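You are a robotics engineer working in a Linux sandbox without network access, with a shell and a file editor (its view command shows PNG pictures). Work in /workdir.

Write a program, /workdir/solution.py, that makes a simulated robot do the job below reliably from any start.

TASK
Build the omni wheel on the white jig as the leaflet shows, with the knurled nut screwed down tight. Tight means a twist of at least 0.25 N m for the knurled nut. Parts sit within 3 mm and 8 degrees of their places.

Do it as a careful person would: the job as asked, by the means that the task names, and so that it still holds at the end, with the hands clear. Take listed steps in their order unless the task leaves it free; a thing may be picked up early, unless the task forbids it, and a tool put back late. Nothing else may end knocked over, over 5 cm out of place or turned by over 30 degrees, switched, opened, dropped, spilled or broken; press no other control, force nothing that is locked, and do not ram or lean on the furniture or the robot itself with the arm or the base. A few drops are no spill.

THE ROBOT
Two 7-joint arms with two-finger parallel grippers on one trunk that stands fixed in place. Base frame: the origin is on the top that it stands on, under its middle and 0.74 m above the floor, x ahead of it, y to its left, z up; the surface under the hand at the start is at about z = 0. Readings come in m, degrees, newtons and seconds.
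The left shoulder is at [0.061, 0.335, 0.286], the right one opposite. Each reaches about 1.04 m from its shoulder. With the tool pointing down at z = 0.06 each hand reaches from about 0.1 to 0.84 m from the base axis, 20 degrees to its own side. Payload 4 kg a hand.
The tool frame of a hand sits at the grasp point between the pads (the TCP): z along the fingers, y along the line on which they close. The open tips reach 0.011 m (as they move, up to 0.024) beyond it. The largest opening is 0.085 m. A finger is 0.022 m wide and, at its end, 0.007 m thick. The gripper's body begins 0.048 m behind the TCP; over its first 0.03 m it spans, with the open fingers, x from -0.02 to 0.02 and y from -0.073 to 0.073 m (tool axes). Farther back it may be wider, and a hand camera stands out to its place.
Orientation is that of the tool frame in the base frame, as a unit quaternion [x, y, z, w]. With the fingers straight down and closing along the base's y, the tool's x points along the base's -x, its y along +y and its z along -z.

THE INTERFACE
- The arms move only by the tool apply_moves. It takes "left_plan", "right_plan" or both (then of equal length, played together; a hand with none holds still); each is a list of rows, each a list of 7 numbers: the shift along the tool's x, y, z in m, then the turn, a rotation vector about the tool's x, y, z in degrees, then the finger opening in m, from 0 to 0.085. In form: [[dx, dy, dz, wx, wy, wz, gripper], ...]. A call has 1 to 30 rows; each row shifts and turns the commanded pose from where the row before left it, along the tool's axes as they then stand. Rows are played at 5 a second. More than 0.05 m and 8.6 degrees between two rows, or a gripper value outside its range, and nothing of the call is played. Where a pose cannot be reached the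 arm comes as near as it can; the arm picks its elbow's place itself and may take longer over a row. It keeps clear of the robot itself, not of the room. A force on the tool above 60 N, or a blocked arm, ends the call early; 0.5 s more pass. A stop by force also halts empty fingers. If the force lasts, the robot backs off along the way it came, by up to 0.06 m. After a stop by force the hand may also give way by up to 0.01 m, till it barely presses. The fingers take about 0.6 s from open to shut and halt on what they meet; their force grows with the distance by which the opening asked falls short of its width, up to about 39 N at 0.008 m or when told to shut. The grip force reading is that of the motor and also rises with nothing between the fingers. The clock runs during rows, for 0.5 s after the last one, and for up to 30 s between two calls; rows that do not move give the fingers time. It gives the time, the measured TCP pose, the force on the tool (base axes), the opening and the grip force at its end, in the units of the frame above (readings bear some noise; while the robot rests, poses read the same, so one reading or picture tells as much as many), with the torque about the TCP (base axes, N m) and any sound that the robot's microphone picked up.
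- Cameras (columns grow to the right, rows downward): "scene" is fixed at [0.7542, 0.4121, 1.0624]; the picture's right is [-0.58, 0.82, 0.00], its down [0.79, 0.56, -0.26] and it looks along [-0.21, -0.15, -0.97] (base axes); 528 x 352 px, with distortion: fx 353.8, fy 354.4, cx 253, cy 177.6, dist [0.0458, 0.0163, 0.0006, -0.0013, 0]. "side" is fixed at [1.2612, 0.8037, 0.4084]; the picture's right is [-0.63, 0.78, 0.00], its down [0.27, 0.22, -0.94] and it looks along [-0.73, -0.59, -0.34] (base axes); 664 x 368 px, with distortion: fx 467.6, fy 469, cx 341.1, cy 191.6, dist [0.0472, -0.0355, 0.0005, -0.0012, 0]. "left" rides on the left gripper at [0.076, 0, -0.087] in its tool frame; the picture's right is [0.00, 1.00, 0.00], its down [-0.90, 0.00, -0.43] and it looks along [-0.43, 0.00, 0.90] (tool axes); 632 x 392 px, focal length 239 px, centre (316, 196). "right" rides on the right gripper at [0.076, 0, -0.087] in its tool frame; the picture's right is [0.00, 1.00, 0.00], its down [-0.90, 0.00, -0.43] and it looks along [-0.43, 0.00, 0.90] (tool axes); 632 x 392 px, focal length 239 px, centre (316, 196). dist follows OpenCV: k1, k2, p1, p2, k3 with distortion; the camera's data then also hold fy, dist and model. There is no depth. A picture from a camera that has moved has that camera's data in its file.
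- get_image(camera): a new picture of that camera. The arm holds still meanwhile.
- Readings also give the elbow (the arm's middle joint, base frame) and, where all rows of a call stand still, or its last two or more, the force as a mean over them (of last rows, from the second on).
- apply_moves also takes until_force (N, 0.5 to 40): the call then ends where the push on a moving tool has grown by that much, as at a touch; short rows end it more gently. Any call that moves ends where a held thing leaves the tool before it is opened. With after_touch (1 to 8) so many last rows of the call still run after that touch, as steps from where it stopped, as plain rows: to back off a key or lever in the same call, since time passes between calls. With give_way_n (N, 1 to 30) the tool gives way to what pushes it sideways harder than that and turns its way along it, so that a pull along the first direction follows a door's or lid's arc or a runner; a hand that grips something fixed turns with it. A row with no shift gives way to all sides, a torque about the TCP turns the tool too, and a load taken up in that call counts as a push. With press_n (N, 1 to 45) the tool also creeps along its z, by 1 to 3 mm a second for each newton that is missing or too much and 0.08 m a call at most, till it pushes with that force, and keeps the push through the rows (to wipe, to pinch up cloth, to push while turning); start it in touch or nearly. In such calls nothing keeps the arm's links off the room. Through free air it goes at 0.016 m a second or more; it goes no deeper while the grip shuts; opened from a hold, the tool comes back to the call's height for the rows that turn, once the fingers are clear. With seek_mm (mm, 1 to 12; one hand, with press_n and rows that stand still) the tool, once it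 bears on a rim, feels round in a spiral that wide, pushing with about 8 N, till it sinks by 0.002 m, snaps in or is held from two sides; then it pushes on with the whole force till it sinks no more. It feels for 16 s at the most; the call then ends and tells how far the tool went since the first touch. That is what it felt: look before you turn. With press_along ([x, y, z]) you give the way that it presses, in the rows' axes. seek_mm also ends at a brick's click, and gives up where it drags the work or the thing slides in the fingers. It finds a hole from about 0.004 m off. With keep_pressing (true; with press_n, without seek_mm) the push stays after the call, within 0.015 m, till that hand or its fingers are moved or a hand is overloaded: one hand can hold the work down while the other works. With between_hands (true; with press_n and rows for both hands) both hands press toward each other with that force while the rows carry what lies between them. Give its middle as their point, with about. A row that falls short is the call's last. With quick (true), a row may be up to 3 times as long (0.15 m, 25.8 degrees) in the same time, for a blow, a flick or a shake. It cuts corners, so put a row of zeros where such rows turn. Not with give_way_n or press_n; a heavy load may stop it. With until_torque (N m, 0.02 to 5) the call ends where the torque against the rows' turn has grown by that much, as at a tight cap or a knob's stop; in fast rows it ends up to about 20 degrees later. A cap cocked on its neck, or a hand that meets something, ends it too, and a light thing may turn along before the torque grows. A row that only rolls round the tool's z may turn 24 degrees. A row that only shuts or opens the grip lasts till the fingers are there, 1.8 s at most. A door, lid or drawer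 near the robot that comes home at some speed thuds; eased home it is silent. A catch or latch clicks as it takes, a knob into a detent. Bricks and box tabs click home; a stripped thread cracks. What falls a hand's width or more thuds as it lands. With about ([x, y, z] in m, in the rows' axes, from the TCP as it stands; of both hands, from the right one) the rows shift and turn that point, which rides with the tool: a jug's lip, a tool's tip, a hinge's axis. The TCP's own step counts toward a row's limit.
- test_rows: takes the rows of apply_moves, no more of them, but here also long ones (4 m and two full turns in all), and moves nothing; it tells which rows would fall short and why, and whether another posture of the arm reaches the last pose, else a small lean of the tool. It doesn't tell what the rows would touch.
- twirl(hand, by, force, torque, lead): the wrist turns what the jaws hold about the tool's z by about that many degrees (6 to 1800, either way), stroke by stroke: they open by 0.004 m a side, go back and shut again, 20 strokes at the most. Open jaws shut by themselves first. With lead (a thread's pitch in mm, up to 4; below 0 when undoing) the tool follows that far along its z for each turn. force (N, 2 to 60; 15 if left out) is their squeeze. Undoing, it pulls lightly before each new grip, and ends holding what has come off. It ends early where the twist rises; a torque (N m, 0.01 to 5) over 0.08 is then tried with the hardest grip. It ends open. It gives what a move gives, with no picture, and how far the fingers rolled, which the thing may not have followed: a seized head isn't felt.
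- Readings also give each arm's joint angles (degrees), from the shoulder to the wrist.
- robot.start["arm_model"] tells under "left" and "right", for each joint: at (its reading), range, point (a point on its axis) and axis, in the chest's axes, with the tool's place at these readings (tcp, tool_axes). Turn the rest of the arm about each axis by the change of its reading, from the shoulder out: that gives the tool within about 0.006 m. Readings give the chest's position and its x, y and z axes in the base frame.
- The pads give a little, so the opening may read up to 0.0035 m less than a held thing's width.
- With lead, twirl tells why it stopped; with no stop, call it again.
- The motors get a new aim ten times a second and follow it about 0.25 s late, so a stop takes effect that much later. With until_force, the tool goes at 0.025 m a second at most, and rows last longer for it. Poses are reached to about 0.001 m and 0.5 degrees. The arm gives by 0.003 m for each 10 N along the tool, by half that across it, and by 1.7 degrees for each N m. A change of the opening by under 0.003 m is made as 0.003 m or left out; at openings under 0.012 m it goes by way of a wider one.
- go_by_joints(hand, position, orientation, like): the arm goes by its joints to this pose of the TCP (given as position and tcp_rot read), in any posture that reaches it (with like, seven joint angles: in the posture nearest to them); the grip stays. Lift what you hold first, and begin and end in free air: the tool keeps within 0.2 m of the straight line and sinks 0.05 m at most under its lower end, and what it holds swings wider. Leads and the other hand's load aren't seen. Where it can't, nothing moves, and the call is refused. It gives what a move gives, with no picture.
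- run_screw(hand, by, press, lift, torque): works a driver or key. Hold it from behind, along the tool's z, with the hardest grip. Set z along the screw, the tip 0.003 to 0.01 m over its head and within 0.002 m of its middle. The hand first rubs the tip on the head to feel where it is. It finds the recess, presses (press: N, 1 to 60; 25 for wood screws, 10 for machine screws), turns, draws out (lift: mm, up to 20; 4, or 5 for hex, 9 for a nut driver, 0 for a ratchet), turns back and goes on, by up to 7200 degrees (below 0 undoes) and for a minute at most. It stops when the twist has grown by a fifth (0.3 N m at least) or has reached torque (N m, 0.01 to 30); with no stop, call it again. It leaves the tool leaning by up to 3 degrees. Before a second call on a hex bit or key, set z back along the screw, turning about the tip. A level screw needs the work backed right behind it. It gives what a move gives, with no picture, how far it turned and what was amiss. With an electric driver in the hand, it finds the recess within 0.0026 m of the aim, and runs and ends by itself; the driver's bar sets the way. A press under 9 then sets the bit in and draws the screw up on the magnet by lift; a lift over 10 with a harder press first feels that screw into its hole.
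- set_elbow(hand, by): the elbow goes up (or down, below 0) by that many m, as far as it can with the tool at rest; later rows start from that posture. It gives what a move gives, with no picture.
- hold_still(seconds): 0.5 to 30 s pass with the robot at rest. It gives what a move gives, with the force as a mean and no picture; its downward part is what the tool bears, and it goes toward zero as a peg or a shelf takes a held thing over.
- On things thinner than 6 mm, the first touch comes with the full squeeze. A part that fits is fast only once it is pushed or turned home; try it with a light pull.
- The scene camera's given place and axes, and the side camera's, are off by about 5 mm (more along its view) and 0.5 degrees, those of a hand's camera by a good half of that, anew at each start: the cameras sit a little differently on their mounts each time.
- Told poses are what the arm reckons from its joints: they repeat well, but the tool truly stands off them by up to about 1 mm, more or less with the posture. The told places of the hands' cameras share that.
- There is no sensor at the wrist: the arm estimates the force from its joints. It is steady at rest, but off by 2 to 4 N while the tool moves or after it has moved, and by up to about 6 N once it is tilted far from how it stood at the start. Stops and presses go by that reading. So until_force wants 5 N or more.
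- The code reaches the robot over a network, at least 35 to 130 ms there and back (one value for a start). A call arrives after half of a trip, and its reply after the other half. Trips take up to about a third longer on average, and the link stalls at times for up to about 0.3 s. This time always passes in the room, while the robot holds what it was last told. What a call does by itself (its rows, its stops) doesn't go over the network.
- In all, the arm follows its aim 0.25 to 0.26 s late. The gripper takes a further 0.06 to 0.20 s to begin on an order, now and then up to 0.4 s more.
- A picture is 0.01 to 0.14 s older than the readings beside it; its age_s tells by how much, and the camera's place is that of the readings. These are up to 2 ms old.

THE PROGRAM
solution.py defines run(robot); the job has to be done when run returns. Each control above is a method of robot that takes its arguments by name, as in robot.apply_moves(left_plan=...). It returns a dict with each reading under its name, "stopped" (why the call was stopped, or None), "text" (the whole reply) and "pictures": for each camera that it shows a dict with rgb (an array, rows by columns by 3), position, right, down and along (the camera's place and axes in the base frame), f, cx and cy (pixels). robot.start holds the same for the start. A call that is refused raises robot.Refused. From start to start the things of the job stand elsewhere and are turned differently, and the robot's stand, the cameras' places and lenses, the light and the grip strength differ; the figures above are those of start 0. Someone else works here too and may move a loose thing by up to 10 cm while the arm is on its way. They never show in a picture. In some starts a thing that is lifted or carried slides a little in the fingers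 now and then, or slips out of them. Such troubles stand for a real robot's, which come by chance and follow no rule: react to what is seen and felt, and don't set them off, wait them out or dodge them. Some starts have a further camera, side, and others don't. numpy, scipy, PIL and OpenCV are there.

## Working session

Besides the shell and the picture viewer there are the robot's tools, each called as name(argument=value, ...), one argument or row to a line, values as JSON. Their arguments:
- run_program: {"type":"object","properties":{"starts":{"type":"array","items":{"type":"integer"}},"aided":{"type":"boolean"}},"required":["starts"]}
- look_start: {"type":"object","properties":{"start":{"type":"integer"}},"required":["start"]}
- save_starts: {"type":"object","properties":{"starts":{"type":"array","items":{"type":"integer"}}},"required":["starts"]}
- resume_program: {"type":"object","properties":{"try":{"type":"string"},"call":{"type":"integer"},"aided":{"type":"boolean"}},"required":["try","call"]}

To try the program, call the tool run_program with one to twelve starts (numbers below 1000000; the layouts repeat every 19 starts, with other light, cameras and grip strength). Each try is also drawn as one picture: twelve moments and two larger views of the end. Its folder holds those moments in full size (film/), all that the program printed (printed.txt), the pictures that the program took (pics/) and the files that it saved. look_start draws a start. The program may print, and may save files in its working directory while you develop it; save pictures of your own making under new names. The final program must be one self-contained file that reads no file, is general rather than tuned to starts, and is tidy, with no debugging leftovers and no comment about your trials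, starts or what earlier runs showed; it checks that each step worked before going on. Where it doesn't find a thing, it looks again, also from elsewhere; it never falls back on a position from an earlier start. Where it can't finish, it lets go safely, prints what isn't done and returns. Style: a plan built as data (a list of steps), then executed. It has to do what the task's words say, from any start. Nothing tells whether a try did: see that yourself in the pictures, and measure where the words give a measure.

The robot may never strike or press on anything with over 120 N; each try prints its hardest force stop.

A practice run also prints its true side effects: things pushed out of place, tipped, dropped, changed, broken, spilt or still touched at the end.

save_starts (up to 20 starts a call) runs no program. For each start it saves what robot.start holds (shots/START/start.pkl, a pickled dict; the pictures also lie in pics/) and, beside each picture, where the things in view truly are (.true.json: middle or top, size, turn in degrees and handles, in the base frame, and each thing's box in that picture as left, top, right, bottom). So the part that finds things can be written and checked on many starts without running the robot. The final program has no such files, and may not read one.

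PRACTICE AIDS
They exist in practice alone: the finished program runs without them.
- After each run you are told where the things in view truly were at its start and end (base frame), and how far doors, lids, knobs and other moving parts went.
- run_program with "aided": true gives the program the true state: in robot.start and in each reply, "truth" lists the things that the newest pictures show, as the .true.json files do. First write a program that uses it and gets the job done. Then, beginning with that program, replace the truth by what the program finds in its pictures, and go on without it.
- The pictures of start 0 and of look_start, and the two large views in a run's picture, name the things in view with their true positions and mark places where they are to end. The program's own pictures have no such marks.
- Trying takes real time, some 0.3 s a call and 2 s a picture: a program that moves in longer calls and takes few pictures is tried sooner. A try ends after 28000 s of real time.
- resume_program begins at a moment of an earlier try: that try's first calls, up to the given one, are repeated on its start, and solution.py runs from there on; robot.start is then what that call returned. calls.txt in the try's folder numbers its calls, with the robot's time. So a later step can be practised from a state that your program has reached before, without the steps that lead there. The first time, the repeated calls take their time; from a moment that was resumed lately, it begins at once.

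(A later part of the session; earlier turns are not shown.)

run_program(
  starts=[703,704,705,706,708,709,710,711,712,713,714,716],
  aided=false,
)

```text
start 703: the program ran to its end; ended at 761 s after 412 calls; force stops 0; side effects: none; picture: runs/040_start703/film.png
truly, at the start (base frame, m): hub plate middle [0.53, 0.317, 0.031], turned -10.0 degrees; middle plate middle [0.75, 0.193, 0.013], turned 87.0 degrees; cover plate middle [0.936, 0.301, 0.004], turned 5.0 degrees; thrust washer middle [0.801, 0.033, 0.004], turned -161.0 degrees; wheel roller middle [0.365, 0.259, 0.018], turned 180.0 degrees; wheel roller middle [0.312, 0.259, 0.018], turned 180.0 degrees; wheel roller middle [0.261, 0.259, 0.018], turned 180.0 degrees; wheel roller middle [0.208, 0.259, 0.018], turned 180.0 degrees; wheel roller middle [0.156, 0.259, 0.018], turned 180.0 degrees; wheel roller middle [0.365, 0.175, 0.018], turned 180.0 degrees; wheel roller middle [0.312, 0.175, 0.018], turned 180.0 degrees; wheel roller middle [0.261, 0.175, 0.018], turned 180.0 degrees; wheel roller middle [0.208, 0.175, 0.018], turned 180.0 degrees; wheel roller middle [0.156, 0.175, 0.018], turned 180.0 degrees; knurled nut middle [0.729, 0.335, 0.007], turned -150.0 degrees; leaflet middle [0.448, -0.153, 0.133], turned -177.0 degrees
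truly, at the end (base frame, m): hub plate middle [0.503, 0.203, 0.051], turned -36.0 degrees; middle plate middle [0.505, 0.202, 0.044], turned 36.0 degrees; cover plate middle [0.506, 0.201, 0.06], turned -36.0 degrees; thrust washer middle [0.505, 0.202, 0.068], turned -157.0 degrees; wheel roller middle [0.49, 0.249, 0.028], turned -72.0 degrees; wheel roller middle [0.489, 0.154, 0.028], turned -108.0 degrees; wheel roller middle [0.521, 0.249, 0.053], turned 71.0 degrees; wheel roller middle [0.464, 0.172, 0.053], turned 36.0 degrees; wheel roller middle [0.555, 0.201, 0.053], turned 180.0 degrees; wheel roller middle [0.546, 0.231, 0.028], turned -144.0 degrees; wheel roller middle [0.455, 0.202, 0.028], turned 180.0 degrees; wheel roller middle [0.545, 0.172, 0.028], turned 144.0 degrees; wheel roller middle [0.465, 0.231, 0.053], turned -36.0 degrees; wheel roller middle [0.52, 0.154, 0.053], turned -72.0 degrees; knurled nut middle [0.505, 0.202, 0.079], turned -18.0 degrees; leaflet middle [0.448, -0.153, 0.133], turned -177.0 degrees
middle plate on the hub: the part slipped out of the fingers
The wheel is built and its nut is tight.

start 704: the program ran to its end; ended at 813 s after 440 calls; force stops 0; side effects: none; picture: runs/040_start704/film.png
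truly, at the start (base frame, m): hub plate middle [0.683, 0.291, 0.031], turned 94.0 degrees; middle plate middle [0.653, 0.121, 0.013], turned 14.0 degrees; cover plate middle [0.862, 0.319, 0.004], turned -27.0 degrees; thrust washer middle [0.789, 0.14, 0.004], turned -34.0 degrees; wheel roller middle [0.365, 0.259, 0.018], turned 180.0 degrees; wheel roller middle [0.312, 0.259, 0.018], turned 180.0 degrees; wheel roller middle [0.261, 0.259, 0.018], turned 180.0 degrees; wheel roller middle [0.208, 0.259, 0.018], turned 180.0 degrees; wheel roller middle [0.156, 0.259, 0.018], turned 180.0 degrees; wheel roller middle [0.365, 0.175, 0.018], turned 180.0 degrees; wheel roller middle [0.312, 0.175, 0.018], turned 180.0 degrees; wheel roller middle [0.261, 0.175, 0.018], turned 180.0 degrees; wheel roller middle [0.208, 0.175, 0.018], turned 180.0 degrees; wheel roller middle [0.156, 0.175, 0.018], turned 180.0 degrees; knurled nut middle [0.912, 0.09, 0.007], turned -108.0 degrees; leaflet middle [0.617, -0.158, 0.133], turned -167.0 degrees
truly, at the end (base frame, m): hub plate middle [0.506, 0.2, 0.051], turned 106.0 degrees; middle plate middle [0.505, 0.202, 0.044], turned 34.0 degrees; cover plate middle [0.507, 0.201, 0.06], turned -38.0 degrees; thrust washer middle [0.505, 0.202, 0.068], turned -28.0 degrees; wheel roller middle [0.491, 0.25, 0.028], turned -74.0 degrees; wheel roller middle [0.488, 0.155, 0.028], turned -110.0 degrees; wheel roller middle [0.522, 0.249, 0.053], turned -110.0 degrees; wheel roller middle [0.464, 0.174, 0.053], turned 34.0 degrees; wheel roller middle [0.555, 0.2, 0.053], turned 178.0 degrees; wheel roller middle [0.547, 0.23, 0.028], turned -146.0 degrees; wheel roller middle [0.455, 0.204, 0.028], turned 178.0 degrees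; wheel roller middle [0.545, 0.171, 0.028], turned 142.0 degrees; wheel roller middle [0.466, 0.233, 0.053], turned -38.0 degrees; wheel roller middle [0.519, 0.153, 0.053], turned -74.0 degrees; knurled nut middle [0.505, 0.202, 0.079], turned 20.0 degrees; leaflet middle [0.617, -0.158, 0.133], turned -167.0 degrees
roller 5 in the middle plate: the roller isn't where it was
cover plate on the middle plate: the fingers met something beside the cover
The wheel is built and its nut is tight.

start 705: the program ran to its end; ended at 766 s after 412 calls; force stops 0; side effects: none; picture: runs/040_start705/film.png
truly, at the start (base frame, m): hub plate middle [0.646, 0.263, 0.031], turned -103.0 degrees; middle plate middle [0.521, 0.053, 0.013], turned -45.0 degrees; cover plate middle [0.964, 0.194, 0.004], turned -64.0 degrees; thrust washer middle [0.757, 0.036, 0.004], turned -76.0 degrees; wheel roller middle [0.364, 0.259, 0.018], turned 180.0 degrees; wheel roller middle [0.312, 0.259, 0.018], turned 180.0 degrees; wheel roller middle [0.26, 0.259, 0.018], turned 180.0 degrees; wheel roller middle [0.208, 0.259, 0.018], turned -180.0 degrees; wheel roller middle [0.156, 0.259, 0.018], turned -180.0 degrees; wheel roller middle [0.364, 0.175, 0.018], turned 180.0 degrees; wheel roller middle [0.312, 0.175, 0.018], turned 180.0 degrees; wheel roller middle [0.26, 0.175, 0.018], turned 180.0 degrees; wheel roller middle [0.208, 0.175, 0.018], turned -180.0 degrees; wheel roller middle [0.156, 0.175, 0.018], turned -180.0 degrees; knurled nut middle [0.904, 0.069, 0.007], turned 93.0 degrees; leaflet middle [0.478, -0.182, 0.133], turned -172.0 degrees
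truly, at the end (base frame, m): hub plate middle [0.505, 0.204, 0.051], turned -108.0 degrees; middle plate middle [0.505, 0.202, 0.044], turned -36.0 degrees; cover plate middle [0.506, 0.201, 0.06], turned -36.0 degrees; thrust washer middle [0.505, 0.201, 0.068], turned -71.0 degrees; wheel roller middle [0.49, 0.25, 0.028], turned -72.0 degrees; wheel roller middle [0.489, 0.154, 0.028], turned -108.0 degrees; wheel roller middle [0.52, 0.249, 0.053], turned -108.0 degrees; wheel roller middle [0.464, 0.172, 0.053], turned 36.0 degrees; wheel roller middle [0.555, 0.202, 0.053], turned -180.0 degrees; wheel roller middle [0.546, 0.231, 0.028], turned -144.0 degrees; wheel roller middle [0.455, 0.202, 0.028], turned 180.0 degrees; wheel roller middle [0.545, 0.172, 0.028], turned 144.0 degrees; wheel roller middle [0.464, 0.231, 0.053], turned -36.0 degrees; wheel roller middle [0.52, 0.154, 0.053], turned -72.0 degrees; knurled nut middle [0.505, 0.202, 0.079], turned -161.0 degrees; leaflet middle [0.478, -0.182, 0.133], turned -172.0 degrees
The wheel is built and its nut is tight.

start 706: the program ran to its end; ended at 750 s after 407 calls; force stops 0; side effects: none; picture: runs/040_start706/film.png
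truly, at the start (base frame, m): hub plate middle [0.237, -0.143, 0.031], turned 112.0 degrees; middle plate middle [0.488, -0.077, 0.013], turned -155.0 degrees; cover plate middle [0.252, -0.309, 0.004], turned -82.0 degrees; thrust washer middle [0.461, -0.293, 0.004], turned 56.0 degrees; wheel roller middle [0.636, -0.259, 0.018], turned 0.0 degrees; wheel roller middle [0.689, -0.259, 0.018], turned 0.0 degrees; wheel roller middle [0.74, -0.259, 0.018], turned 0.0 degrees; wheel roller middle [0.793, -0.259, 0.018], turned 0.0 degrees; wheel roller middle [0.845, -0.259, 0.018], turned 0.0 degrees; wheel roller middle [0.636, -0.175, 0.018], turned 0.0 degrees; wheel roller middle [0.689, -0.175, 0.018], turned 0.0 degrees; wheel roller middle [0.74, -0.175, 0.018], turned 0.0 degrees; wheel roller middle [0.793, -0.175, 0.018], turned 0.0 degrees; wheel roller middle [0.845, -0.175, 0.018], turned 0.0 degrees; knurled nut middle [0.077, -0.169, 0.007], turned -2.0 degrees; leaflet middle [0.514, 0.158, 0.133], turned -1.0 degrees
truly, at the end (base frame, m): hub plate middle [0.497, -0.203, 0.051], turned 145.0 degrees; middle plate middle [0.495, -0.202, 0.044], turned -144.0 degrees; cover plate middle [0.496, -0.204, 0.06], turned -72.0 degrees; thrust washer middle [0.496, -0.202, 0.068], turned 56.0 degrees; wheel roller middle [0.51, -0.154, 0.028], turned -108.0 degrees; wheel roller middle [0.455, -0.232, 0.028], turned -143.0 degrees; wheel roller middle [0.536, -0.172, 0.053], turned 36.0 degrees; wheel roller middle [0.445, -0.202, 0.053], turned 0.0 degrees; wheel roller middle [0.536, -0.231, 0.053], turned 144.0 degrees; wheel roller middle [0.546, -0.201, 0.028], turned 0.0 degrees; wheel roller middle [0.454, -0.173, 0.028], turned 145.0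 degrees; wheel roller middle [0.511, -0.25, 0.028], turned 109.0 degrees; wheel roller middle [0.48, -0.154, 0.053], turned -72.0 degrees; wheel roller middle [0.48, -0.25, 0.053], turned -108.0 degrees; knurled nut middle [0.495, -0.202, 0.079], turned 86.0 degrees; leaflet middle [0.514, 0.158, 0.133], turned -1.0 degrees
The wheel is built and its nut is tight.

start 708: the program ran to its end; ended at 739 s after 408 calls; force stops 0; side effects: none; picture: runs/040_start708/film.png
truly, at the start (base frame, m): hub plate middle [0.635, 0.216, 0.031], turned 6.0 degrees; middle plate middle [0.841, 0.153, 0.013], turned -12.0 degrees; cover plate middle [0.783, 0.32, 0.004], turned 86.0 degrees; thrust washer middle [0.538, 0.072, 0.004], turned -147.0 degrees; wheel roller middle [0.364, 0.259, 0.018], turned 180.0 degrees; wheel roller middle [0.312, 0.259, 0.018], turned 180.0 degrees; wheel roller middle [0.26, 0.259, 0.018], turned 180.0 degrees; wheel roller middle [0.208, 0.259, 0.018], turned -180.0 degrees; wheel roller middle [0.156, 0.259, 0.018], turned -180.0 degrees; wheel roller middle [0.364, 0.175, 0.018], turned 180.0 degrees; wheel roller middle [0.312, 0.175, 0.018], turned 180.0 degrees; wheel roller middle [0.26, 0.175, 0.018], turned 180.0 degrees; wheel roller middle [0.208, 0.175, 0.018], turned -180.0 degrees; wheel roller middle [0.156, 0.175, 0.018], turned -180.0 degrees; knurled nut middle [0.979, 0.093, 0.007], turned -172.0 degrees; leaflet middle [0.549, -0.173, 0.133], turned 175.0 degrees
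truly, at the end (base frame, m): hub plate middle [0.503, 0.201, 0.051], turned 34.0 degrees; middle plate middle [0.505, 0.202, 0.044], turned -38.0 degrees; cover plate middle [0.505, 0.204, 0.06], turned 106.0 degrees; thrust washer middle [0.505, 0.203, 0.068], turned -144.0 degrees; wheel roller middle [0.491, 0.251, 0.028], turned -74.0 degrees; wheel roller middle [0.488, 0.154, 0.028], turned -111.0 degrees; wheel roller middle [0.522, 0.249, 0.053], turned -110.0 degrees; wheel roller middle [0.464, 0.174, 0.053], turned 34.0 degrees; wheel roller middle [0.555, 0.2, 0.053], turned 178.0 degrees; wheel roller middle [0.547, 0.23, 0.028], turned -147.0 degrees; wheel roller middle [0.455, 0.204, 0.028], turned 178.0 degrees; wheel roller middle [0.544, 0.171, 0.028], turned 142.0 degrees; wheel roller middle [0.466, 0.233, 0.053], turned -38.0 degrees; wheel roller middle [0.519, 0.154, 0.053], turned -74.0 degrees; knurled nut middle [0.505, 0.202, 0.079], turned -43.0 degrees; leaflet middle [0.549, -0.173, 0.133], turned 175.0 degrees
The wheel is built and its nut is tight.

start 709: the program ran to its end; ended at 719 s after 407 calls; force stops 0; side effects: none; picture: runs/040_start709/film.png
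truly, at the start (base frame, m): hub plate middle [0.491, 0.319, 0.031], turned -151.0 degrees; middle plate middle [0.471, 0.088, 0.013], turned 166.0 degrees; cover plate middle [0.72, 0.247, 0.004], turned -148.0 degrees; thrust washer middle [0.872, 0.147, 0.004], turned 16.0 degrees; wheel roller middle [0.365, 0.259, 0.018], turned 180.0 degrees; wheel roller middle [0.312, 0.259, 0.018], turned 180.0 degrees; wheel roller middle [0.261, 0.259, 0.018], turned 180.0 degrees; wheel roller middle [0.208, 0.259, 0.018], turned 180.0 degrees; wheel roller middle [0.156, 0.259, 0.018], turned 180.0 degrees; wheel roller middle [0.365, 0.175, 0.018], turned 180.0 degrees; wheel roller middle [0.312, 0.175, 0.018], turned 180.0 degrees; wheel roller middle [0.261, 0.175, 0.018], turned 180.0 degrees; wheel roller middle [0.208, 0.175, 0.018], turned 180.0 degrees; wheel roller middle [0.156, 0.175, 0.018], turned 180.0 degrees; knurled nut middle [0.954, 0.076, 0.007], turned -49.0 degrees; leaflet middle [0.557, -0.176, 0.133], turned -178.0 degrees
truly, at the end (base frame, m): hub plate middle [0.507, 0.202, 0.051], turned 179.0 degrees; middle plate middle [0.505, 0.202, 0.044], turned 179.0 degrees; cover plate middle [0.503, 0.202, 0.06], turned 179.0 degrees; thrust washer middle [0.505, 0.202, 0.068], turned 20.0 degrees; wheel roller middle [0.49, 0.251, 0.028], turned -73.0 degrees; wheel roller middle [0.489, 0.154, 0.028], turned -109.0 degrees; wheel roller middle [0.522, 0.25, 0.053], turned -109.0 degrees; wheel roller middle [0.464, 0.173, 0.053], turned 35.0 degrees; wheel roller middle [0.555, 0.201, 0.053], turned 179.0 degrees; wheel roller middle [0.546, 0.231, 0.028], turned -145.0 degrees; wheel roller middle [0.454, 0.203, 0.028], turned 179.0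 degrees; wheel roller middle [0.546, 0.171, 0.028], turned 143.0 degrees; wheel roller middle [0.465, 0.232, 0.053], turned -37.0 degrees; wheel roller middle [0.52, 0.154, 0.053], turned -73.0 degrees; knurled nut middle [0.505, 0.202, 0.079], turned 56.0 degrees; leaflet middle [0.557, -0.176, 0.133], turned -178.0 degrees
The wheel is built and its nut is tight.

start 710: the program ran to its end; ended at 732 s after 413 calls; force stops 0; side effects: none; picture: runs/040_start710/film.png
truly, at the start (base frame, m): hub plate middle [0.413, -0.312, 0.031], turned -61.0 degrees; middle plate middle [0.416, -0.117, 0.013], turned 86.0 degrees; cover plate middle [0.006, -0.162, 0.004], turned -140.0 degrees; thrust washer middle [0.215, -0.333, 0.004], turned -114.0 degrees; wheel roller middle [0.636, -0.259, 0.018], turned 0.0 degrees; wheel roller middle [0.688, -0.259, 0.018], turned 0.0 degrees; wheel roller middle [0.74, -0.259, 0.018], turned 0.0 degrees; wheel roller middle [0.792, -0.259, 0.018], turned 0.0 degrees; wheel roller middle [0.844, -0.259, 0.018], turned 0.0 degrees; wheel roller middle [0.636, -0.175, 0.018], turned 0.0 degrees; wheel roller middle [0.688, -0.175, 0.018], turned 0.0 degrees; wheel roller middle [0.74, -0.175, 0.018], turned 0.0 degrees; wheel roller middle [0.792, -0.175, 0.018], turned 0.0 degrees; wheel roller middle [0.844, -0.175, 0.018], turned 0.0 degrees; knurled nut middle [0.16, -0.074, 0.007], turned -54.0 degrees; leaflet middle [0.463, 0.094, 0.133], turned -2.0 degrees
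truly, at the end (base frame, m): hub plate middle [0.495, -0.2, 0.051], turned -73.0 degrees; middle plate middle [0.495, -0.202, 0.044], turned 72.0 degrees; cover plate middle [0.494, -0.201, 0.06], turned 144.0 degrees; thrust washer middle [0.496, -0.203, 0.068], turned -115.0 degrees; wheel roller middle [0.511, -0.154, 0.028], turned -109.0 degrees; wheel roller middle [0.454, -0.231, 0.028], turned -145.0 degrees; wheel roller middle [0.536, -0.173, 0.053], turned 35.0 degrees; wheel roller middle [0.445, -0.202, 0.053], turned 0.0 degrees; wheel roller middle [0.536, -0.232, 0.053], turned 144.0 degrees; wheel roller middle [0.546, -0.203, 0.028], turned -1.0 degrees; wheel roller middle [0.455, -0.172, 0.028], turned 144.0 degrees; wheel roller middle [0.51, -0.251, 0.028], turned 107.0 degrees; wheel roller middle [0.481, -0.154, 0.053], turned 108.0 degrees; wheel roller middle [0.48, -0.25, 0.053], turned -108.0 degrees; knurled nut middle [0.495, -0.202, 0.079], turned 71.0 degrees; leaflet middle [0.463, 0.094, 0.133], turned -2.0 degrees
The wheel is built and its nut is tight.

start 711: the program ran to its end; ended at 754 s after 425 calls; force stops 0; side effects: none; picture: runs/040_start711/film.png
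truly, at the start (base frame, m): hub plate middle [0.666, 0.258, 0.031], turned 35.0 degrees; middle plate middle [0.538, 0.073, 0.013], turned 142.0 degrees; cover plate middle [0.913, 0.211, 0.004], turned -101.0 degrees; thrust washer middle [0.818, 0.07, 0.004], turned 13.0 degrees; wheel roller middle [0.365, 0.259, 0.018], turned 180.0 degrees; wheel roller middle [0.312, 0.259, 0.018], turned 180.0 degrees; wheel roller middle [0.261, 0.259, 0.018], turned 180.0 degrees; wheel roller middle [0.208, 0.259, 0.018], turned 180.0 degrees; wheel roller middle [0.156, 0.259, 0.018], turned 180.0 degrees; wheel roller middle [0.365, 0.175, 0.018], turned 180.0 degrees; wheel roller middle [0.312, 0.175, 0.018], turned 180.0 degrees; wheel roller middle [0.261, 0.175, 0.018], turned 180.0 degrees; wheel roller middle [0.208, 0.175, 0.018], turned 180.0 degrees; wheel roller middle [0.156, 0.175, 0.018], turned 180.0 degrees; knurled nut middle [0.721, 0.081, 0.007], turned -114.0 degrees; leaflet middle [0.58, -0.179, 0.133], turned -168.0 degrees
truly, at the end (base frame, m): hub plate middle [0.504, 0.201, 0.051], turned 37.0 degrees; middle plate middle [0.505, 0.202, 0.044], turned -179.0 degrees; cover plate middle [0.504, 0.2, 0.06], turned -107.0 degrees; thrust washer middle [0.506, 0.202, 0.068], turned 20.0 degrees; wheel roller middle [0.489, 0.249, 0.028], turned -71.0 degrees; wheel roller middle [0.491, 0.153, 0.028], turned -107.0 degrees; wheel roller middle [0.52, 0.25, 0.053], turned -107.0 degrees; wheel roller middle [0.465, 0.171, 0.053], turned 37.0 degrees; wheel roller middle [0.555, 0.203, 0.053], turned -179.0 degrees; wheel roller middle [0.546, 0.233, 0.028], turned -143.0 degrees; wheel roller middle [0.454, 0.201, 0.028], turned -179.0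 degrees; wheel roller middle [0.546, 0.173, 0.028], turned 145.0 degrees; wheel roller middle [0.464, 0.23, 0.053], turned -35.0 degrees; wheel roller middle [0.522, 0.155, 0.053], turned -71.0 degrees; knurled nut middle [0.505, 0.202, 0.079], turned 21.0 degrees; leaflet middle [0.58, -0.179, 0.133], turned -168.0 degrees
The wheel is built and its nut is tight.

start 712: the program ran to its end; ended at 798 s after 430 calls; force stops 0; side effects: none; picture: runs/040_start712/film.png
truly, at the start (base frame, m): hub plate middle [0.552, 0.298, 0.031], turned 125.0 degrees; middle plate middle [0.554, 0.104, 0.013], turned 144.0 degrees; cover plate middle [0.881, 0.071, 0.004], turned -172.0 degrees; thrust washer middle [0.715, 0.081, 0.004], turned -119.0 degrees; wheel roller middle [0.365, 0.259, 0.018], turned 180.0 degrees; wheel roller middle [0.312, 0.259, 0.018], turned 180.0 degrees; wheel roller middle [0.261, 0.259, 0.018], turned 180.0 degrees; wheel roller middle [0.208, 0.259, 0.018], turned 180.0 degrees; wheel roller middle [0.156, 0.259, 0.018], turned 180.0 degrees; wheel roller middle [0.365, 0.175, 0.018], turned 180.0 degrees; wheel roller middle [0.312, 0.175, 0.018], turned 180.0 degrees; wheel roller middle [0.261, 0.175, 0.018], turned 180.0 degrees; wheel roller middle [0.208, 0.175, 0.018], turned 180.0 degrees; wheel roller middle [0.156, 0.175, 0.018], turned 180.0 degrees; knurled nut middle [0.975, 0.208, 0.007], turned 95.0 degrees; leaflet middle [0.525, -0.152, 0.133], turned -171.0 degrees
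truly, at the end (base frame, m): hub plate middle [0.506, 0.2, 0.051], turned 106.0 degrees; middle plate middle [0.505, 0.202, 0.044], turned 178.0 degrees; cover plate middle [0.503, 0.202, 0.06], turned 178.0 degrees; thrust washer middle [0.505, 0.202, 0.068], turned -114.0 degrees; wheel roller middle [0.491, 0.251, 0.028], turned -74.0 degrees; wheel roller middle [0.488, 0.155, 0.028], turned -110.0 degrees; wheel roller middle [0.522, 0.249, 0.053], turned -110.0 degrees; wheel roller middle [0.463, 0.174, 0.053], turned 34.0 degrees; wheel roller middle [0.555, 0.2, 0.053], turned 178.0 degrees; wheel roller middle [0.547, 0.23, 0.028], turned -146.0 degrees; wheel roller middle [0.455, 0.204, 0.028], turned 178.0 degrees; wheel roller middle [0.545, 0.171, 0.028], turned 142.0 degrees; wheel roller middle [0.466, 0.233, 0.053], turned -38.0 degrees; wheel roller middle [0.519, 0.153, 0.053], turned -74.0 degrees; knurled nut middle [0.505, 0.202, 0.079], turned -147.0 degrees; leaflet middle [0.525, -0.152, 0.133], turned -171.0 degrees
hub plate on the jig: the part slipped out of the fingers
The wheel is built and its nut is tight.

start 713: the program ran to its end; ended at 741 s after 409 calls; force stops 0; side effects: none; picture: runs/040_start713/film.png
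truly, at the start (base frame, m): hub plate middle [0.648, 0.272, 0.031], turned -3.0 degrees; middle plate middle [0.53, 0.048, 0.013], turned -137.0 degrees; cover plate middle [0.952, 0.303, 0.004], turned -20.0 degrees; thrust washer middle [0.807, 0.0, 0.004], turned 164.0 degrees; wheel roller middle [0.365, 0.259, 0.018], turned 180.0 degrees; wheel roller middle [0.312, 0.259, 0.018], turned 180.0 degrees; wheel roller middle [0.261, 0.259, 0.018], turned 180.0 degrees; wheel roller middle [0.208, 0.259, 0.018], turned 180.0 degrees; wheel roller middle [0.156, 0.259, 0.018], turned 180.0 degrees; wheel roller middle [0.365, 0.175, 0.018], turned 180.0 degrees; wheel roller middle [0.312, 0.175, 0.018], turned 180.0 degrees; wheel roller middle [0.261, 0.175, 0.018], turned 180.0 degrees; wheel roller middle [0.208, 0.175, 0.018], turned 180.0 degrees; wheel roller middle [0.156, 0.175, 0.018], turned 180.0 degrees; knurled nut middle [0.852, 0.168, 0.007], turned 85.0 degrees; leaflet middle [0.441, -0.175, 0.133], turned 173.0 degrees
truly, at the end (base frame, m): hub plate middle [0.503, 0.203, 0.051], turned -37.0 degrees; middle plate middle [0.505, 0.202, 0.044], turned -109.0 degrees; cover plate middle [0.506, 0.201, 0.06], turned -37.0 degrees; thrust washer middle [0.505, 0.202, 0.068], turned 168.0 degrees; wheel roller middle [0.49, 0.25, 0.028], turned -73.0 degrees; wheel roller middle [0.489, 0.154, 0.028], turned -109.0 degrees; wheel roller middle [0.522, 0.249, 0.053], turned -109.0 degrees; wheel roller middle [0.464, 0.173, 0.053], turned 35.0 degrees; wheel roller middle [0.555, 0.201, 0.053], turned 179.0 degrees; wheel roller middle [0.547, 0.231, 0.028], turned -145.0 degrees; wheel roller middle [0.455, 0.203, 0.028], turned 179.0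 degrees; wheel roller middle [0.545, 0.172, 0.028], turned 143.0 degrees; wheel roller middle [0.465, 0.232, 0.053], turned -37.0 degrees; wheel roller middle [0.52, 0.154, 0.053], turned -73.0 degrees; knurled nut middle [0.505, 0.202, 0.079], turned -171.0 degrees; leaflet middle [0.441, -0.175, 0.133], turned 173.0 degrees
The wheel is built and its nut is tight.

start 714: the program ran to its end; ended at 1100 s after 498 calls; force stops 0; side effects: none; picture: runs/040_start714/film.png
truly, at the start (base frame, m): hub plate middle [0.625, 0.295, 0.031], turned 40.0 degrees; middle plate middle [0.725, 0.096, 0.013], turned 173.0 degrees; cover plate middle [0.85, 0.252, 0.004], turned -96.0 degrees; thrust washer middle [0.979, 0.174, 0.004], turned -42.0 degrees; wheel roller middle [0.365, 0.259, 0.018], turned 180.0 degrees; wheel roller middle [0.312, 0.259, 0.018], turned 180.0 degrees; wheel roller middle [0.261, 0.259, 0.018], turned 180.0 degrees; wheel roller middle [0.208, 0.259, 0.018], turned 180.0 degrees; wheel roller middle [0.156, 0.259, 0.018], turned 180.0 degrees; wheel roller middle [0.365, 0.175, 0.018], turned 180.0 degrees; wheel roller middle [0.312, 0.175, 0.018], turned 180.0 degrees; wheel roller middle [0.261, 0.175, 0.018], turned 180.0 degrees; wheel roller middle [0.208, 0.175, 0.018], turned 180.0 degrees; wheel roller middle [0.156, 0.175, 0.018], turned 180.0 degrees; knurled nut middle [0.974, 0.335, 0.007], turned -178.0 degrees; leaflet middle [0.472, -0.179, 0.133], turned -176.0 degrees
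truly, at the end (base frame, m): hub plate middle [0.504, 0.201, 0.051], turned 37.0 degrees; middle plate middle [0.505, 0.202, 0.044], turned -179.0 degrees; cover plate middle [0.505, 0.2, 0.06], turned -108.0 degrees; thrust washer middle [0.505, 0.202, 0.068], turned -56.0 degrees; wheel roller middle [0.489, 0.25, 0.028], turned -70.0 degrees; wheel roller middle [0.49, 0.154, 0.028], turned -107.0 degrees; wheel roller middle [0.52, 0.25, 0.053], turned -107.0 degrees; wheel roller middle [0.465, 0.172, 0.053], turned 37.0 degrees; wheel roller middle [0.555, 0.203, 0.053], turned -179.0 degrees; wheel roller middle [0.545, 0.232, 0.028], turned -143.0 degrees; wheel roller middle [0.455, 0.201, 0.028], turned -178.0 degrees; wheel roller middle [0.546, 0.173, 0.028], turned 145.0 degrees; wheel roller middle [0.464, 0.231, 0.053], turned -35.0 degrees; wheel roller middle [0.521, 0.155, 0.053], turned -71.0 degrees; knurled nut middle [0.505, 0.202, 0.079], turned -53.0 degrees; leaflet middle [0.472, -0.179, 0.133], turned -176.0 degrees
cover plate on the middle plate: the fingers met something beside the cover
nut started on the stud: the part slipped out of the fingers
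The wheel is built and its nut is tight.

start 716: the program ran to its end; ended at 1082 s after 451 calls; force stops 0; side effects: none; picture: runs/040_start716/film.png
truly, at the start (base frame, m): hub plate middle [0.559, 0.294, 0.031], turned -67.0 degrees; middle plate middle [0.752, 0.318, 0.013], turned 147.0 degrees; cover plate middle [0.95, 0.169, 0.004], turned -29.0 degrees; thrust washer middle [0.542, 0.12, 0.004], turned 124.0 degrees; wheel roller middle [0.365, 0.259, 0.018], turned 180.0 degrees; wheel roller middle [0.312, 0.259, 0.018], turned 180.0 degrees; wheel roller middle [0.261, 0.259, 0.018], turned 180.0 degrees; wheel roller middle [0.208, 0.259, 0.018], turned 180.0 degrees; wheel roller middle [0.156, 0.259, 0.018], turned 180.0 degrees; wheel roller middle [0.365, 0.175, 0.018], turned 180.0 degrees; wheel roller middle [0.312, 0.175, 0.018], turned 180.0 degrees; wheel roller middle [0.261, 0.175, 0.018], turned 180.0 degrees; wheel roller middle [0.208, 0.175, 0.018], turned 180.0 degrees; wheel roller middle [0.156, 0.175, 0.018], turned 180.0 degrees; knurled nut middle [0.788, -0.059, 0.007], turned 102.0 degrees; leaflet middle [0.494, -0.047, 0.133], turned -173.0 degrees
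truly, at the end (base frame, m): hub plate middle [0.503, 0.203, 0.051], turned -35.0 degrees; middle plate middle [0.505, 0.202, 0.044], turned -178.0 degrees; cover plate middle [0.507, 0.201, 0.06], turned -35.0 degrees; thrust washer middle [0.505, 0.201, 0.068], turned 126.0 degrees; wheel roller middle [0.489, 0.25, 0.028], turned -71.0 degrees; wheel roller middle [0.49, 0.154, 0.028], turned -107.0 degrees; wheel roller middle [0.519, 0.25, 0.053], turned -106.0 degrees; wheel roller middle [0.466, 0.171, 0.053], turned 38.0 degrees; wheel roller middle [0.555, 0.203, 0.053], turned -178.0 degrees; wheel roller middle [0.545, 0.232, 0.028], turned -143.0 degrees; wheel roller middle [0.455, 0.201, 0.028], turned -179.0 degrees; wheel roller middle [0.546, 0.173, 0.028], turned 145.0 degrees; wheel roller middle [0.464, 0.23, 0.053], turned -34.0 degrees; wheel roller middle [0.522, 0.155, 0.053], turned -70.0 degrees; knurled nut middle [0.505, 0.202, 0.079], turned -130.0 degrees; leaflet middle [0.494, -0.047, 0.133], turned -173.0 degrees
The wheel is built and its nut is tight.
```

```bash
cd /workdir/runs; ls 040_start716; for d in 040_*; do echo "== $d"; grep -i twirl $d/calls.txt | cut -c1-230 | tail -4; done
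```

```text
calls.txt
film
film.png
pics
printed.txt
solution.py
== 040_start703
382 670.1 s twirl
390 714.7 s twirl
398 734.4 s twirl
406 754.4 s twirl
== 040_start704
410 728.9 s twirl
418 765.6 s twirl
426 785.5 s twirl
434 806.7 s twirl
== 040_start705
382 679.4 s twirl
390 716.5 s twirl
398 737.4 s twirl
406 759.2 s twirl
== 040_start706
377 663.6 s twirl
385 700.8 s twirl
393 721.8 s twirl
401 743.2 s twirl
== 040_start708
378 653.4 s twirl
386 689.4 s twirl
394 710.6 s twirl
402 732.4 s twirl
== 040_start709
377 635.4 s twirl
385 671.9 s twirl
393 692.4 s twirl
401 712.9 s twirl
== 040_start710
383 649.9 s twirl
391 686.2 s twirl
399 705.7 s twirl
407 725.8 s twirl
== 040_start711
395 667.1 s twirl
403 703.6 s twirl
411 725.7 s twirl
419 747.5 s twirl
== 040_start712
400 708.9 s twirl
408 746.0 s twirl
416 768.2 s twirl
424 791.3 s twirl
== 040_start713
379 656.5 s twirl
387 693.5 s twirl
395 713.8 s twirl
403 733.9 s twirl
== 040_start714
468 1031.9 s twirl
476 1052.8 s twirl
484 1072.9 s twirl
492 1093.3 s twirl
== 040_start716
421 1014.7 s twirl
429 1034.3 s twirl
437 1055.3 s twirl
445 1075.6 s twirl
```

View /workdir/runs/040_start714/film.png

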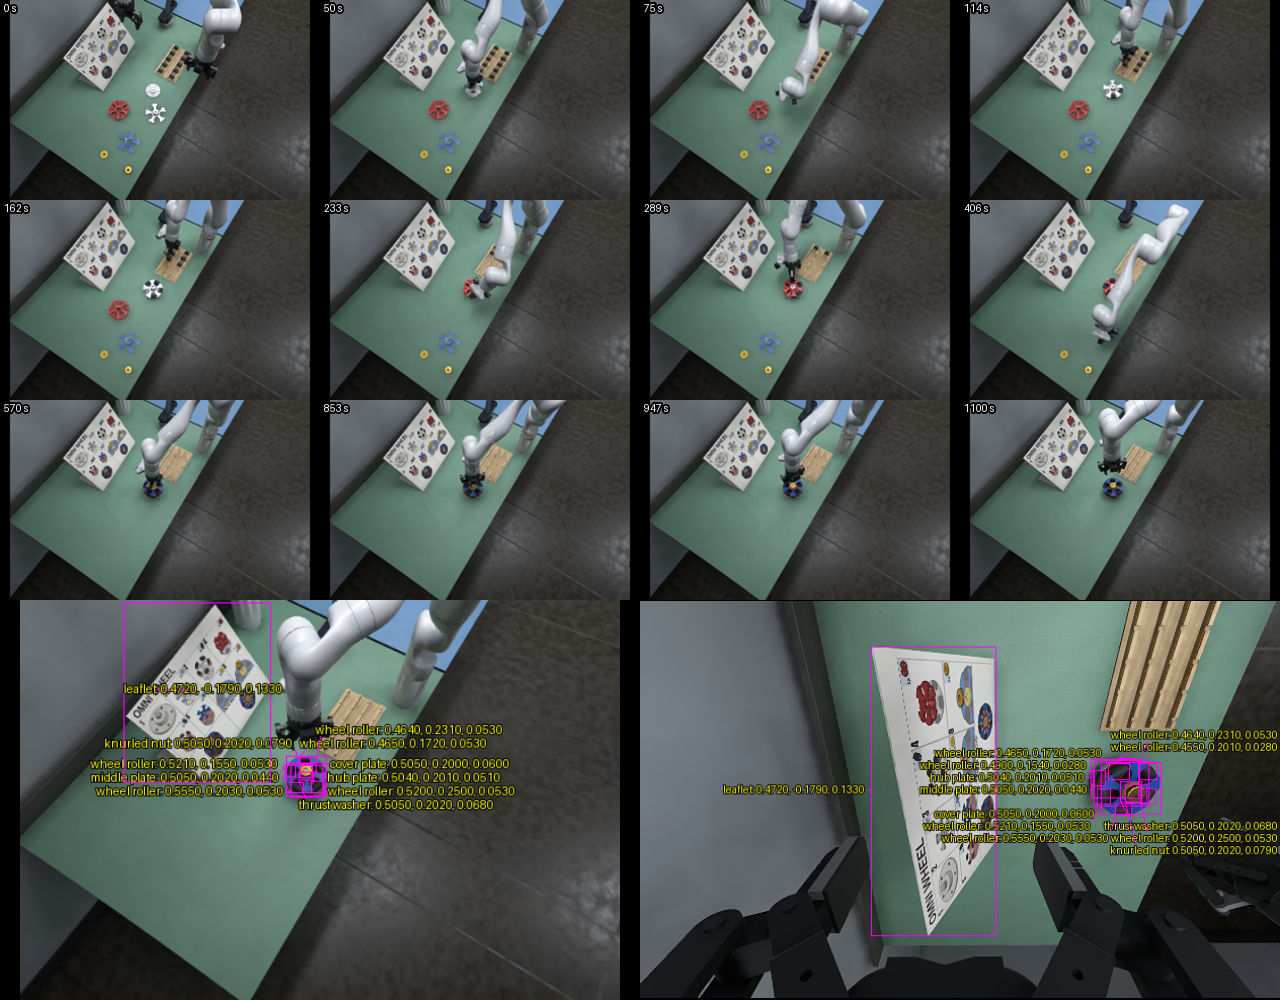

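```bash
cd /workdir/runs; for d in 040_*; do echo "== $d $(grep -c twirl $d/calls.txt) twirls: $(grep twirl $d/calls.txt | awk '{printf "%s@%s ", $1, $2}')"; done; cat 040_start716/printed.txt; tail -30 040_start716/calls.txt; cat ../dev/mkprobe.sh; cat ../dev/z_probe.py; cat ../dev/z_dev.py
```

```text
== 040_start703 6 twirls: 365@532.4 374@602.3 382@670.1 390@714.7 398@734.4 406@754.4 
== 040_start704 6 twirls: 393@590.7 402@660.7 410@728.9 418@765.6 426@785.5 434@806.7 
== 040_start705 6 twirls: 365@541.1 374@611.3 382@679.4 390@716.5 398@737.4 406@759.2 
== 040_start706 6 twirls: 360@526.0 369@595.3 377@663.6 385@700.8 393@721.8 401@743.2 
== 040_start708 6 twirls: 361@515.0 370@585.9 378@653.4 386@689.4 394@710.6 402@732.4 
== 040_start709 6 twirls: 360@496.8 369@566.2 377@635.4 385@671.9 393@692.4 401@712.9 
== 040_start710 6 twirls: 366@512.3 375@582.6 383@649.9 391@686.2 399@705.7 407@725.8 
== 040_start711 6 twirls: 378@529.4 387@599.5 395@667.1 403@703.6 411@725.7 419@747.5 
== 040_start712 6 twirls: 383@569.9 392@640.6 400@708.9 408@746.0 416@768.2 424@791.3 
== 040_start713 6 twirls: 362@517.6 371@587.5 379@656.5 387@693.5 395@713.8 403@733.9 
== 040_start714 13 twirls: 395@569.9 404@637.8 412@705.5 420@756.4 428@809.7 436@851.2 444@897.3 452@942.7 460@987.3 468@1031.9 476@1052.8 484@1072.9 492@1093.3 
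== 040_start716 13 twirls: 348@514.0 357@581.3 365@648.7 373@721.2 381@762.3 389@808.6 397@854.2 405@900.2 413@957.5 421@1014.7 429@1034.3 437@1055.3 445@1075.6 
The wheel is built and its nut is tight.
422 1016.1 s apply_moves
423 1017.5 s apply_moves
424 1018.7 s apply_moves
425 1018.8 s get_image
426 1020.2 s apply_moves
427 1021.4 s apply_moves
428 1022.4 s apply_moves
429 1034.3 s twirl
430 1035.7 s apply_moves
431 1036.8 s apply_moves
432 1038.1 s apply_moves
433 1038.2 s get_image
434 1039.6 s apply_moves
435 1040.8 s apply_moves
436 1041.7 s apply_moves
437 1055.3 s twirl
438 1056.7 s apply_moves
439 1058.1 s apply_moves
440 1060.1 s apply_moves
441 1060.2 s get_image
442 1061.6 s apply_moves
443 1062.8 s apply_moves
444 1063.8 s apply_moves
445 1075.6 s twirl
446 1077.0 s apply_moves
447 1078.4 s apply_moves
448 1078.5 s get_image
449 1080.2 s apply_moves
450 1081.2 s apply_moves
451 1082.3 s apply_moves
#!/bin/sh
# mkprobe.sh RUN NDONE [LAST]: resumes with the first NDONE steps done
cd /workdir/dev; M=$(grep -m1 "^mount" ../runs/$1/log.txt)
cat > z_probe.py <<F

def run(robot):
    import re
    robot.start.update({k: v for k, v in robot.hold_still(seconds=1.0).items() if k != "pictures"})
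    robot.start["pictures"] = {c: robot.get_image(camera=c)["pictures"][c] for c in ("left", "right", "scene")}
    job = Job(robot); room = job.room
    m = re.search(r"mount \[(.*?)\] \[(.*?)\] (\S+)", "$M"); p = np.array(m[2].split(), float) * MM
    job.arm = arm = next(a for a in job.arms if a.side == np.sign(p[1]))
    arm.mount = np.array(m[1].split(), float) * [MM, MM, MM, 1, 1, 1]
    room.things = [Thing("jig", level(*p, float(m[3])))]
    xs = np.arange(5) * 0.0523 + (0.636 if arm.side < 0 else 0.156)
    room.things += [Thing("roller", level(x, y * arm.side, 0.018)) for x in xs for y in (0.1748, 0.2596)]
    room.note_rails(); room.things = room.things[:1]
    for step in PLAN[1:$2]:
        thing = Thing(step.kind, job.seat_of(step)); thing.base, thing.seat = room.built(step.base)[0], step.seat
        room.things.append(thing)
    job.to_do = list(PLAN[$2:])
    job.search()
    while len(job.to_do) > len(PLAN) - ${3:-17} and job.carry_out(job.to_do[0]):
        job.to_do.pop(0)
    job.withdraw()
    _print("left:", len(job.to_do), arm.reply["t"])
F
sh build.sh z_dev.py z_probe.py

def run(robot):
    job = Job(robot); arm = job.arm
    arm.move(pose((0.6, 0.3, 0.25), tool_axes(0)))
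    for way in (-5, -18):
        axes = tool_axes(way, heading(way)[:2] * 63)
        for span in (0.66, 0.70, 0.718, 0.724, 0.728, 0.731, 0.734, 0.70):
            z = 0.06; dz = z + arm.HAND_LENGTH * np.cos(np.radians(63)) - 0.286
            wrist = arm.shoulder + heading(way) * np.sqrt(span ** 2 - dz ** 2) + UP * dz
            tool = pose(wrist + axes[:, 2] * arm.HAND_LENGTH, axes)
            if span == 0.66: arm.move(shifted(tool, UP * 0.1))
            arm.move(tool, pace=0.01, touching=True)
            _print(span, tool[:3, 3].round(3), (carry(inverse(tool), arm.tool[:3, 3]) * 1000).round(1), turn_of(tool[:3, :3].T @ arm.tool[:3, :3]).round(1), arm.reply["left_joint angles"], arm.reply["left_force"], arm.reply["t"])


# ---- dev only
import pickle
np.set_printoptions(suppress=True, linewidth=200, legacy="1.25")
_SEEN = []
def keep(view):
    if not hasattr(view, "n"):
        _SEEN.append(0); view.n = len(_SEEN)
        pickle.dump(dict(rgb=view.rgb.astype(np.uint8), told=view.told, camera=view.camera, focal=view.focal, centre=view.centre, tool=view.tool, opening=view.opening), open(f"v{view.n:03d}.pkl", "wb"))
    return view.n
def note(what, kind, fit, view):
    n = keep(view)
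    pickle.dump((kind, fit.guess, fit.pose, fit.spread, fit.axes, [(next(k for k in SHAPES if SHAPES[k] is s), p) for s, p in fit.others]), open(f"v{n:03d}_{what}_{kind}.fit", "wb"))
    T = fit.pose
    _LOG.write(f"  v{n} {what} {kind} {(T[:3,3]*1000).round(1)} yaw {yaw_of(T):.1f} d {(fit.state*fit.spread*[1000,1000,1000,1,1,1]).round(1)} q {fit.quality:.2f} n {fit.count}\n")
def say(what, arg, arm, goal, *more):
    _LOG.write(f"    {what} {arg} {more or ''} err {((arm.tool[:3,3]-goal[:3,3])*1000).round(1)} F {arm.reply[arm.hand+'_force']} w {arm.width} g {arm.reply[arm.hand+'_grip_force']} t {arm.reply['t']} {np.round(arm.reply[arm.hand+'_joint angles']).astype(int) if what in('gripped','let go') else ''}\n")
def snap(robot, arm):
    keep(arm.look()); robot.get_image(camera="scene"); _LOG.write(f"  snap v{len(_SEEN)}\n")
_LOG = open("log.txt", "w", buffering=1)
_print = print
def print(*a):
    _print(*a, file=_LOG)
    if isinstance(a[0], str) and (": " in a[0][:45] or a[0].startswith("The wheel")) and not a[0].startswith(("t:", " ")) and "\n" not in a[0]: _print(*a)
```

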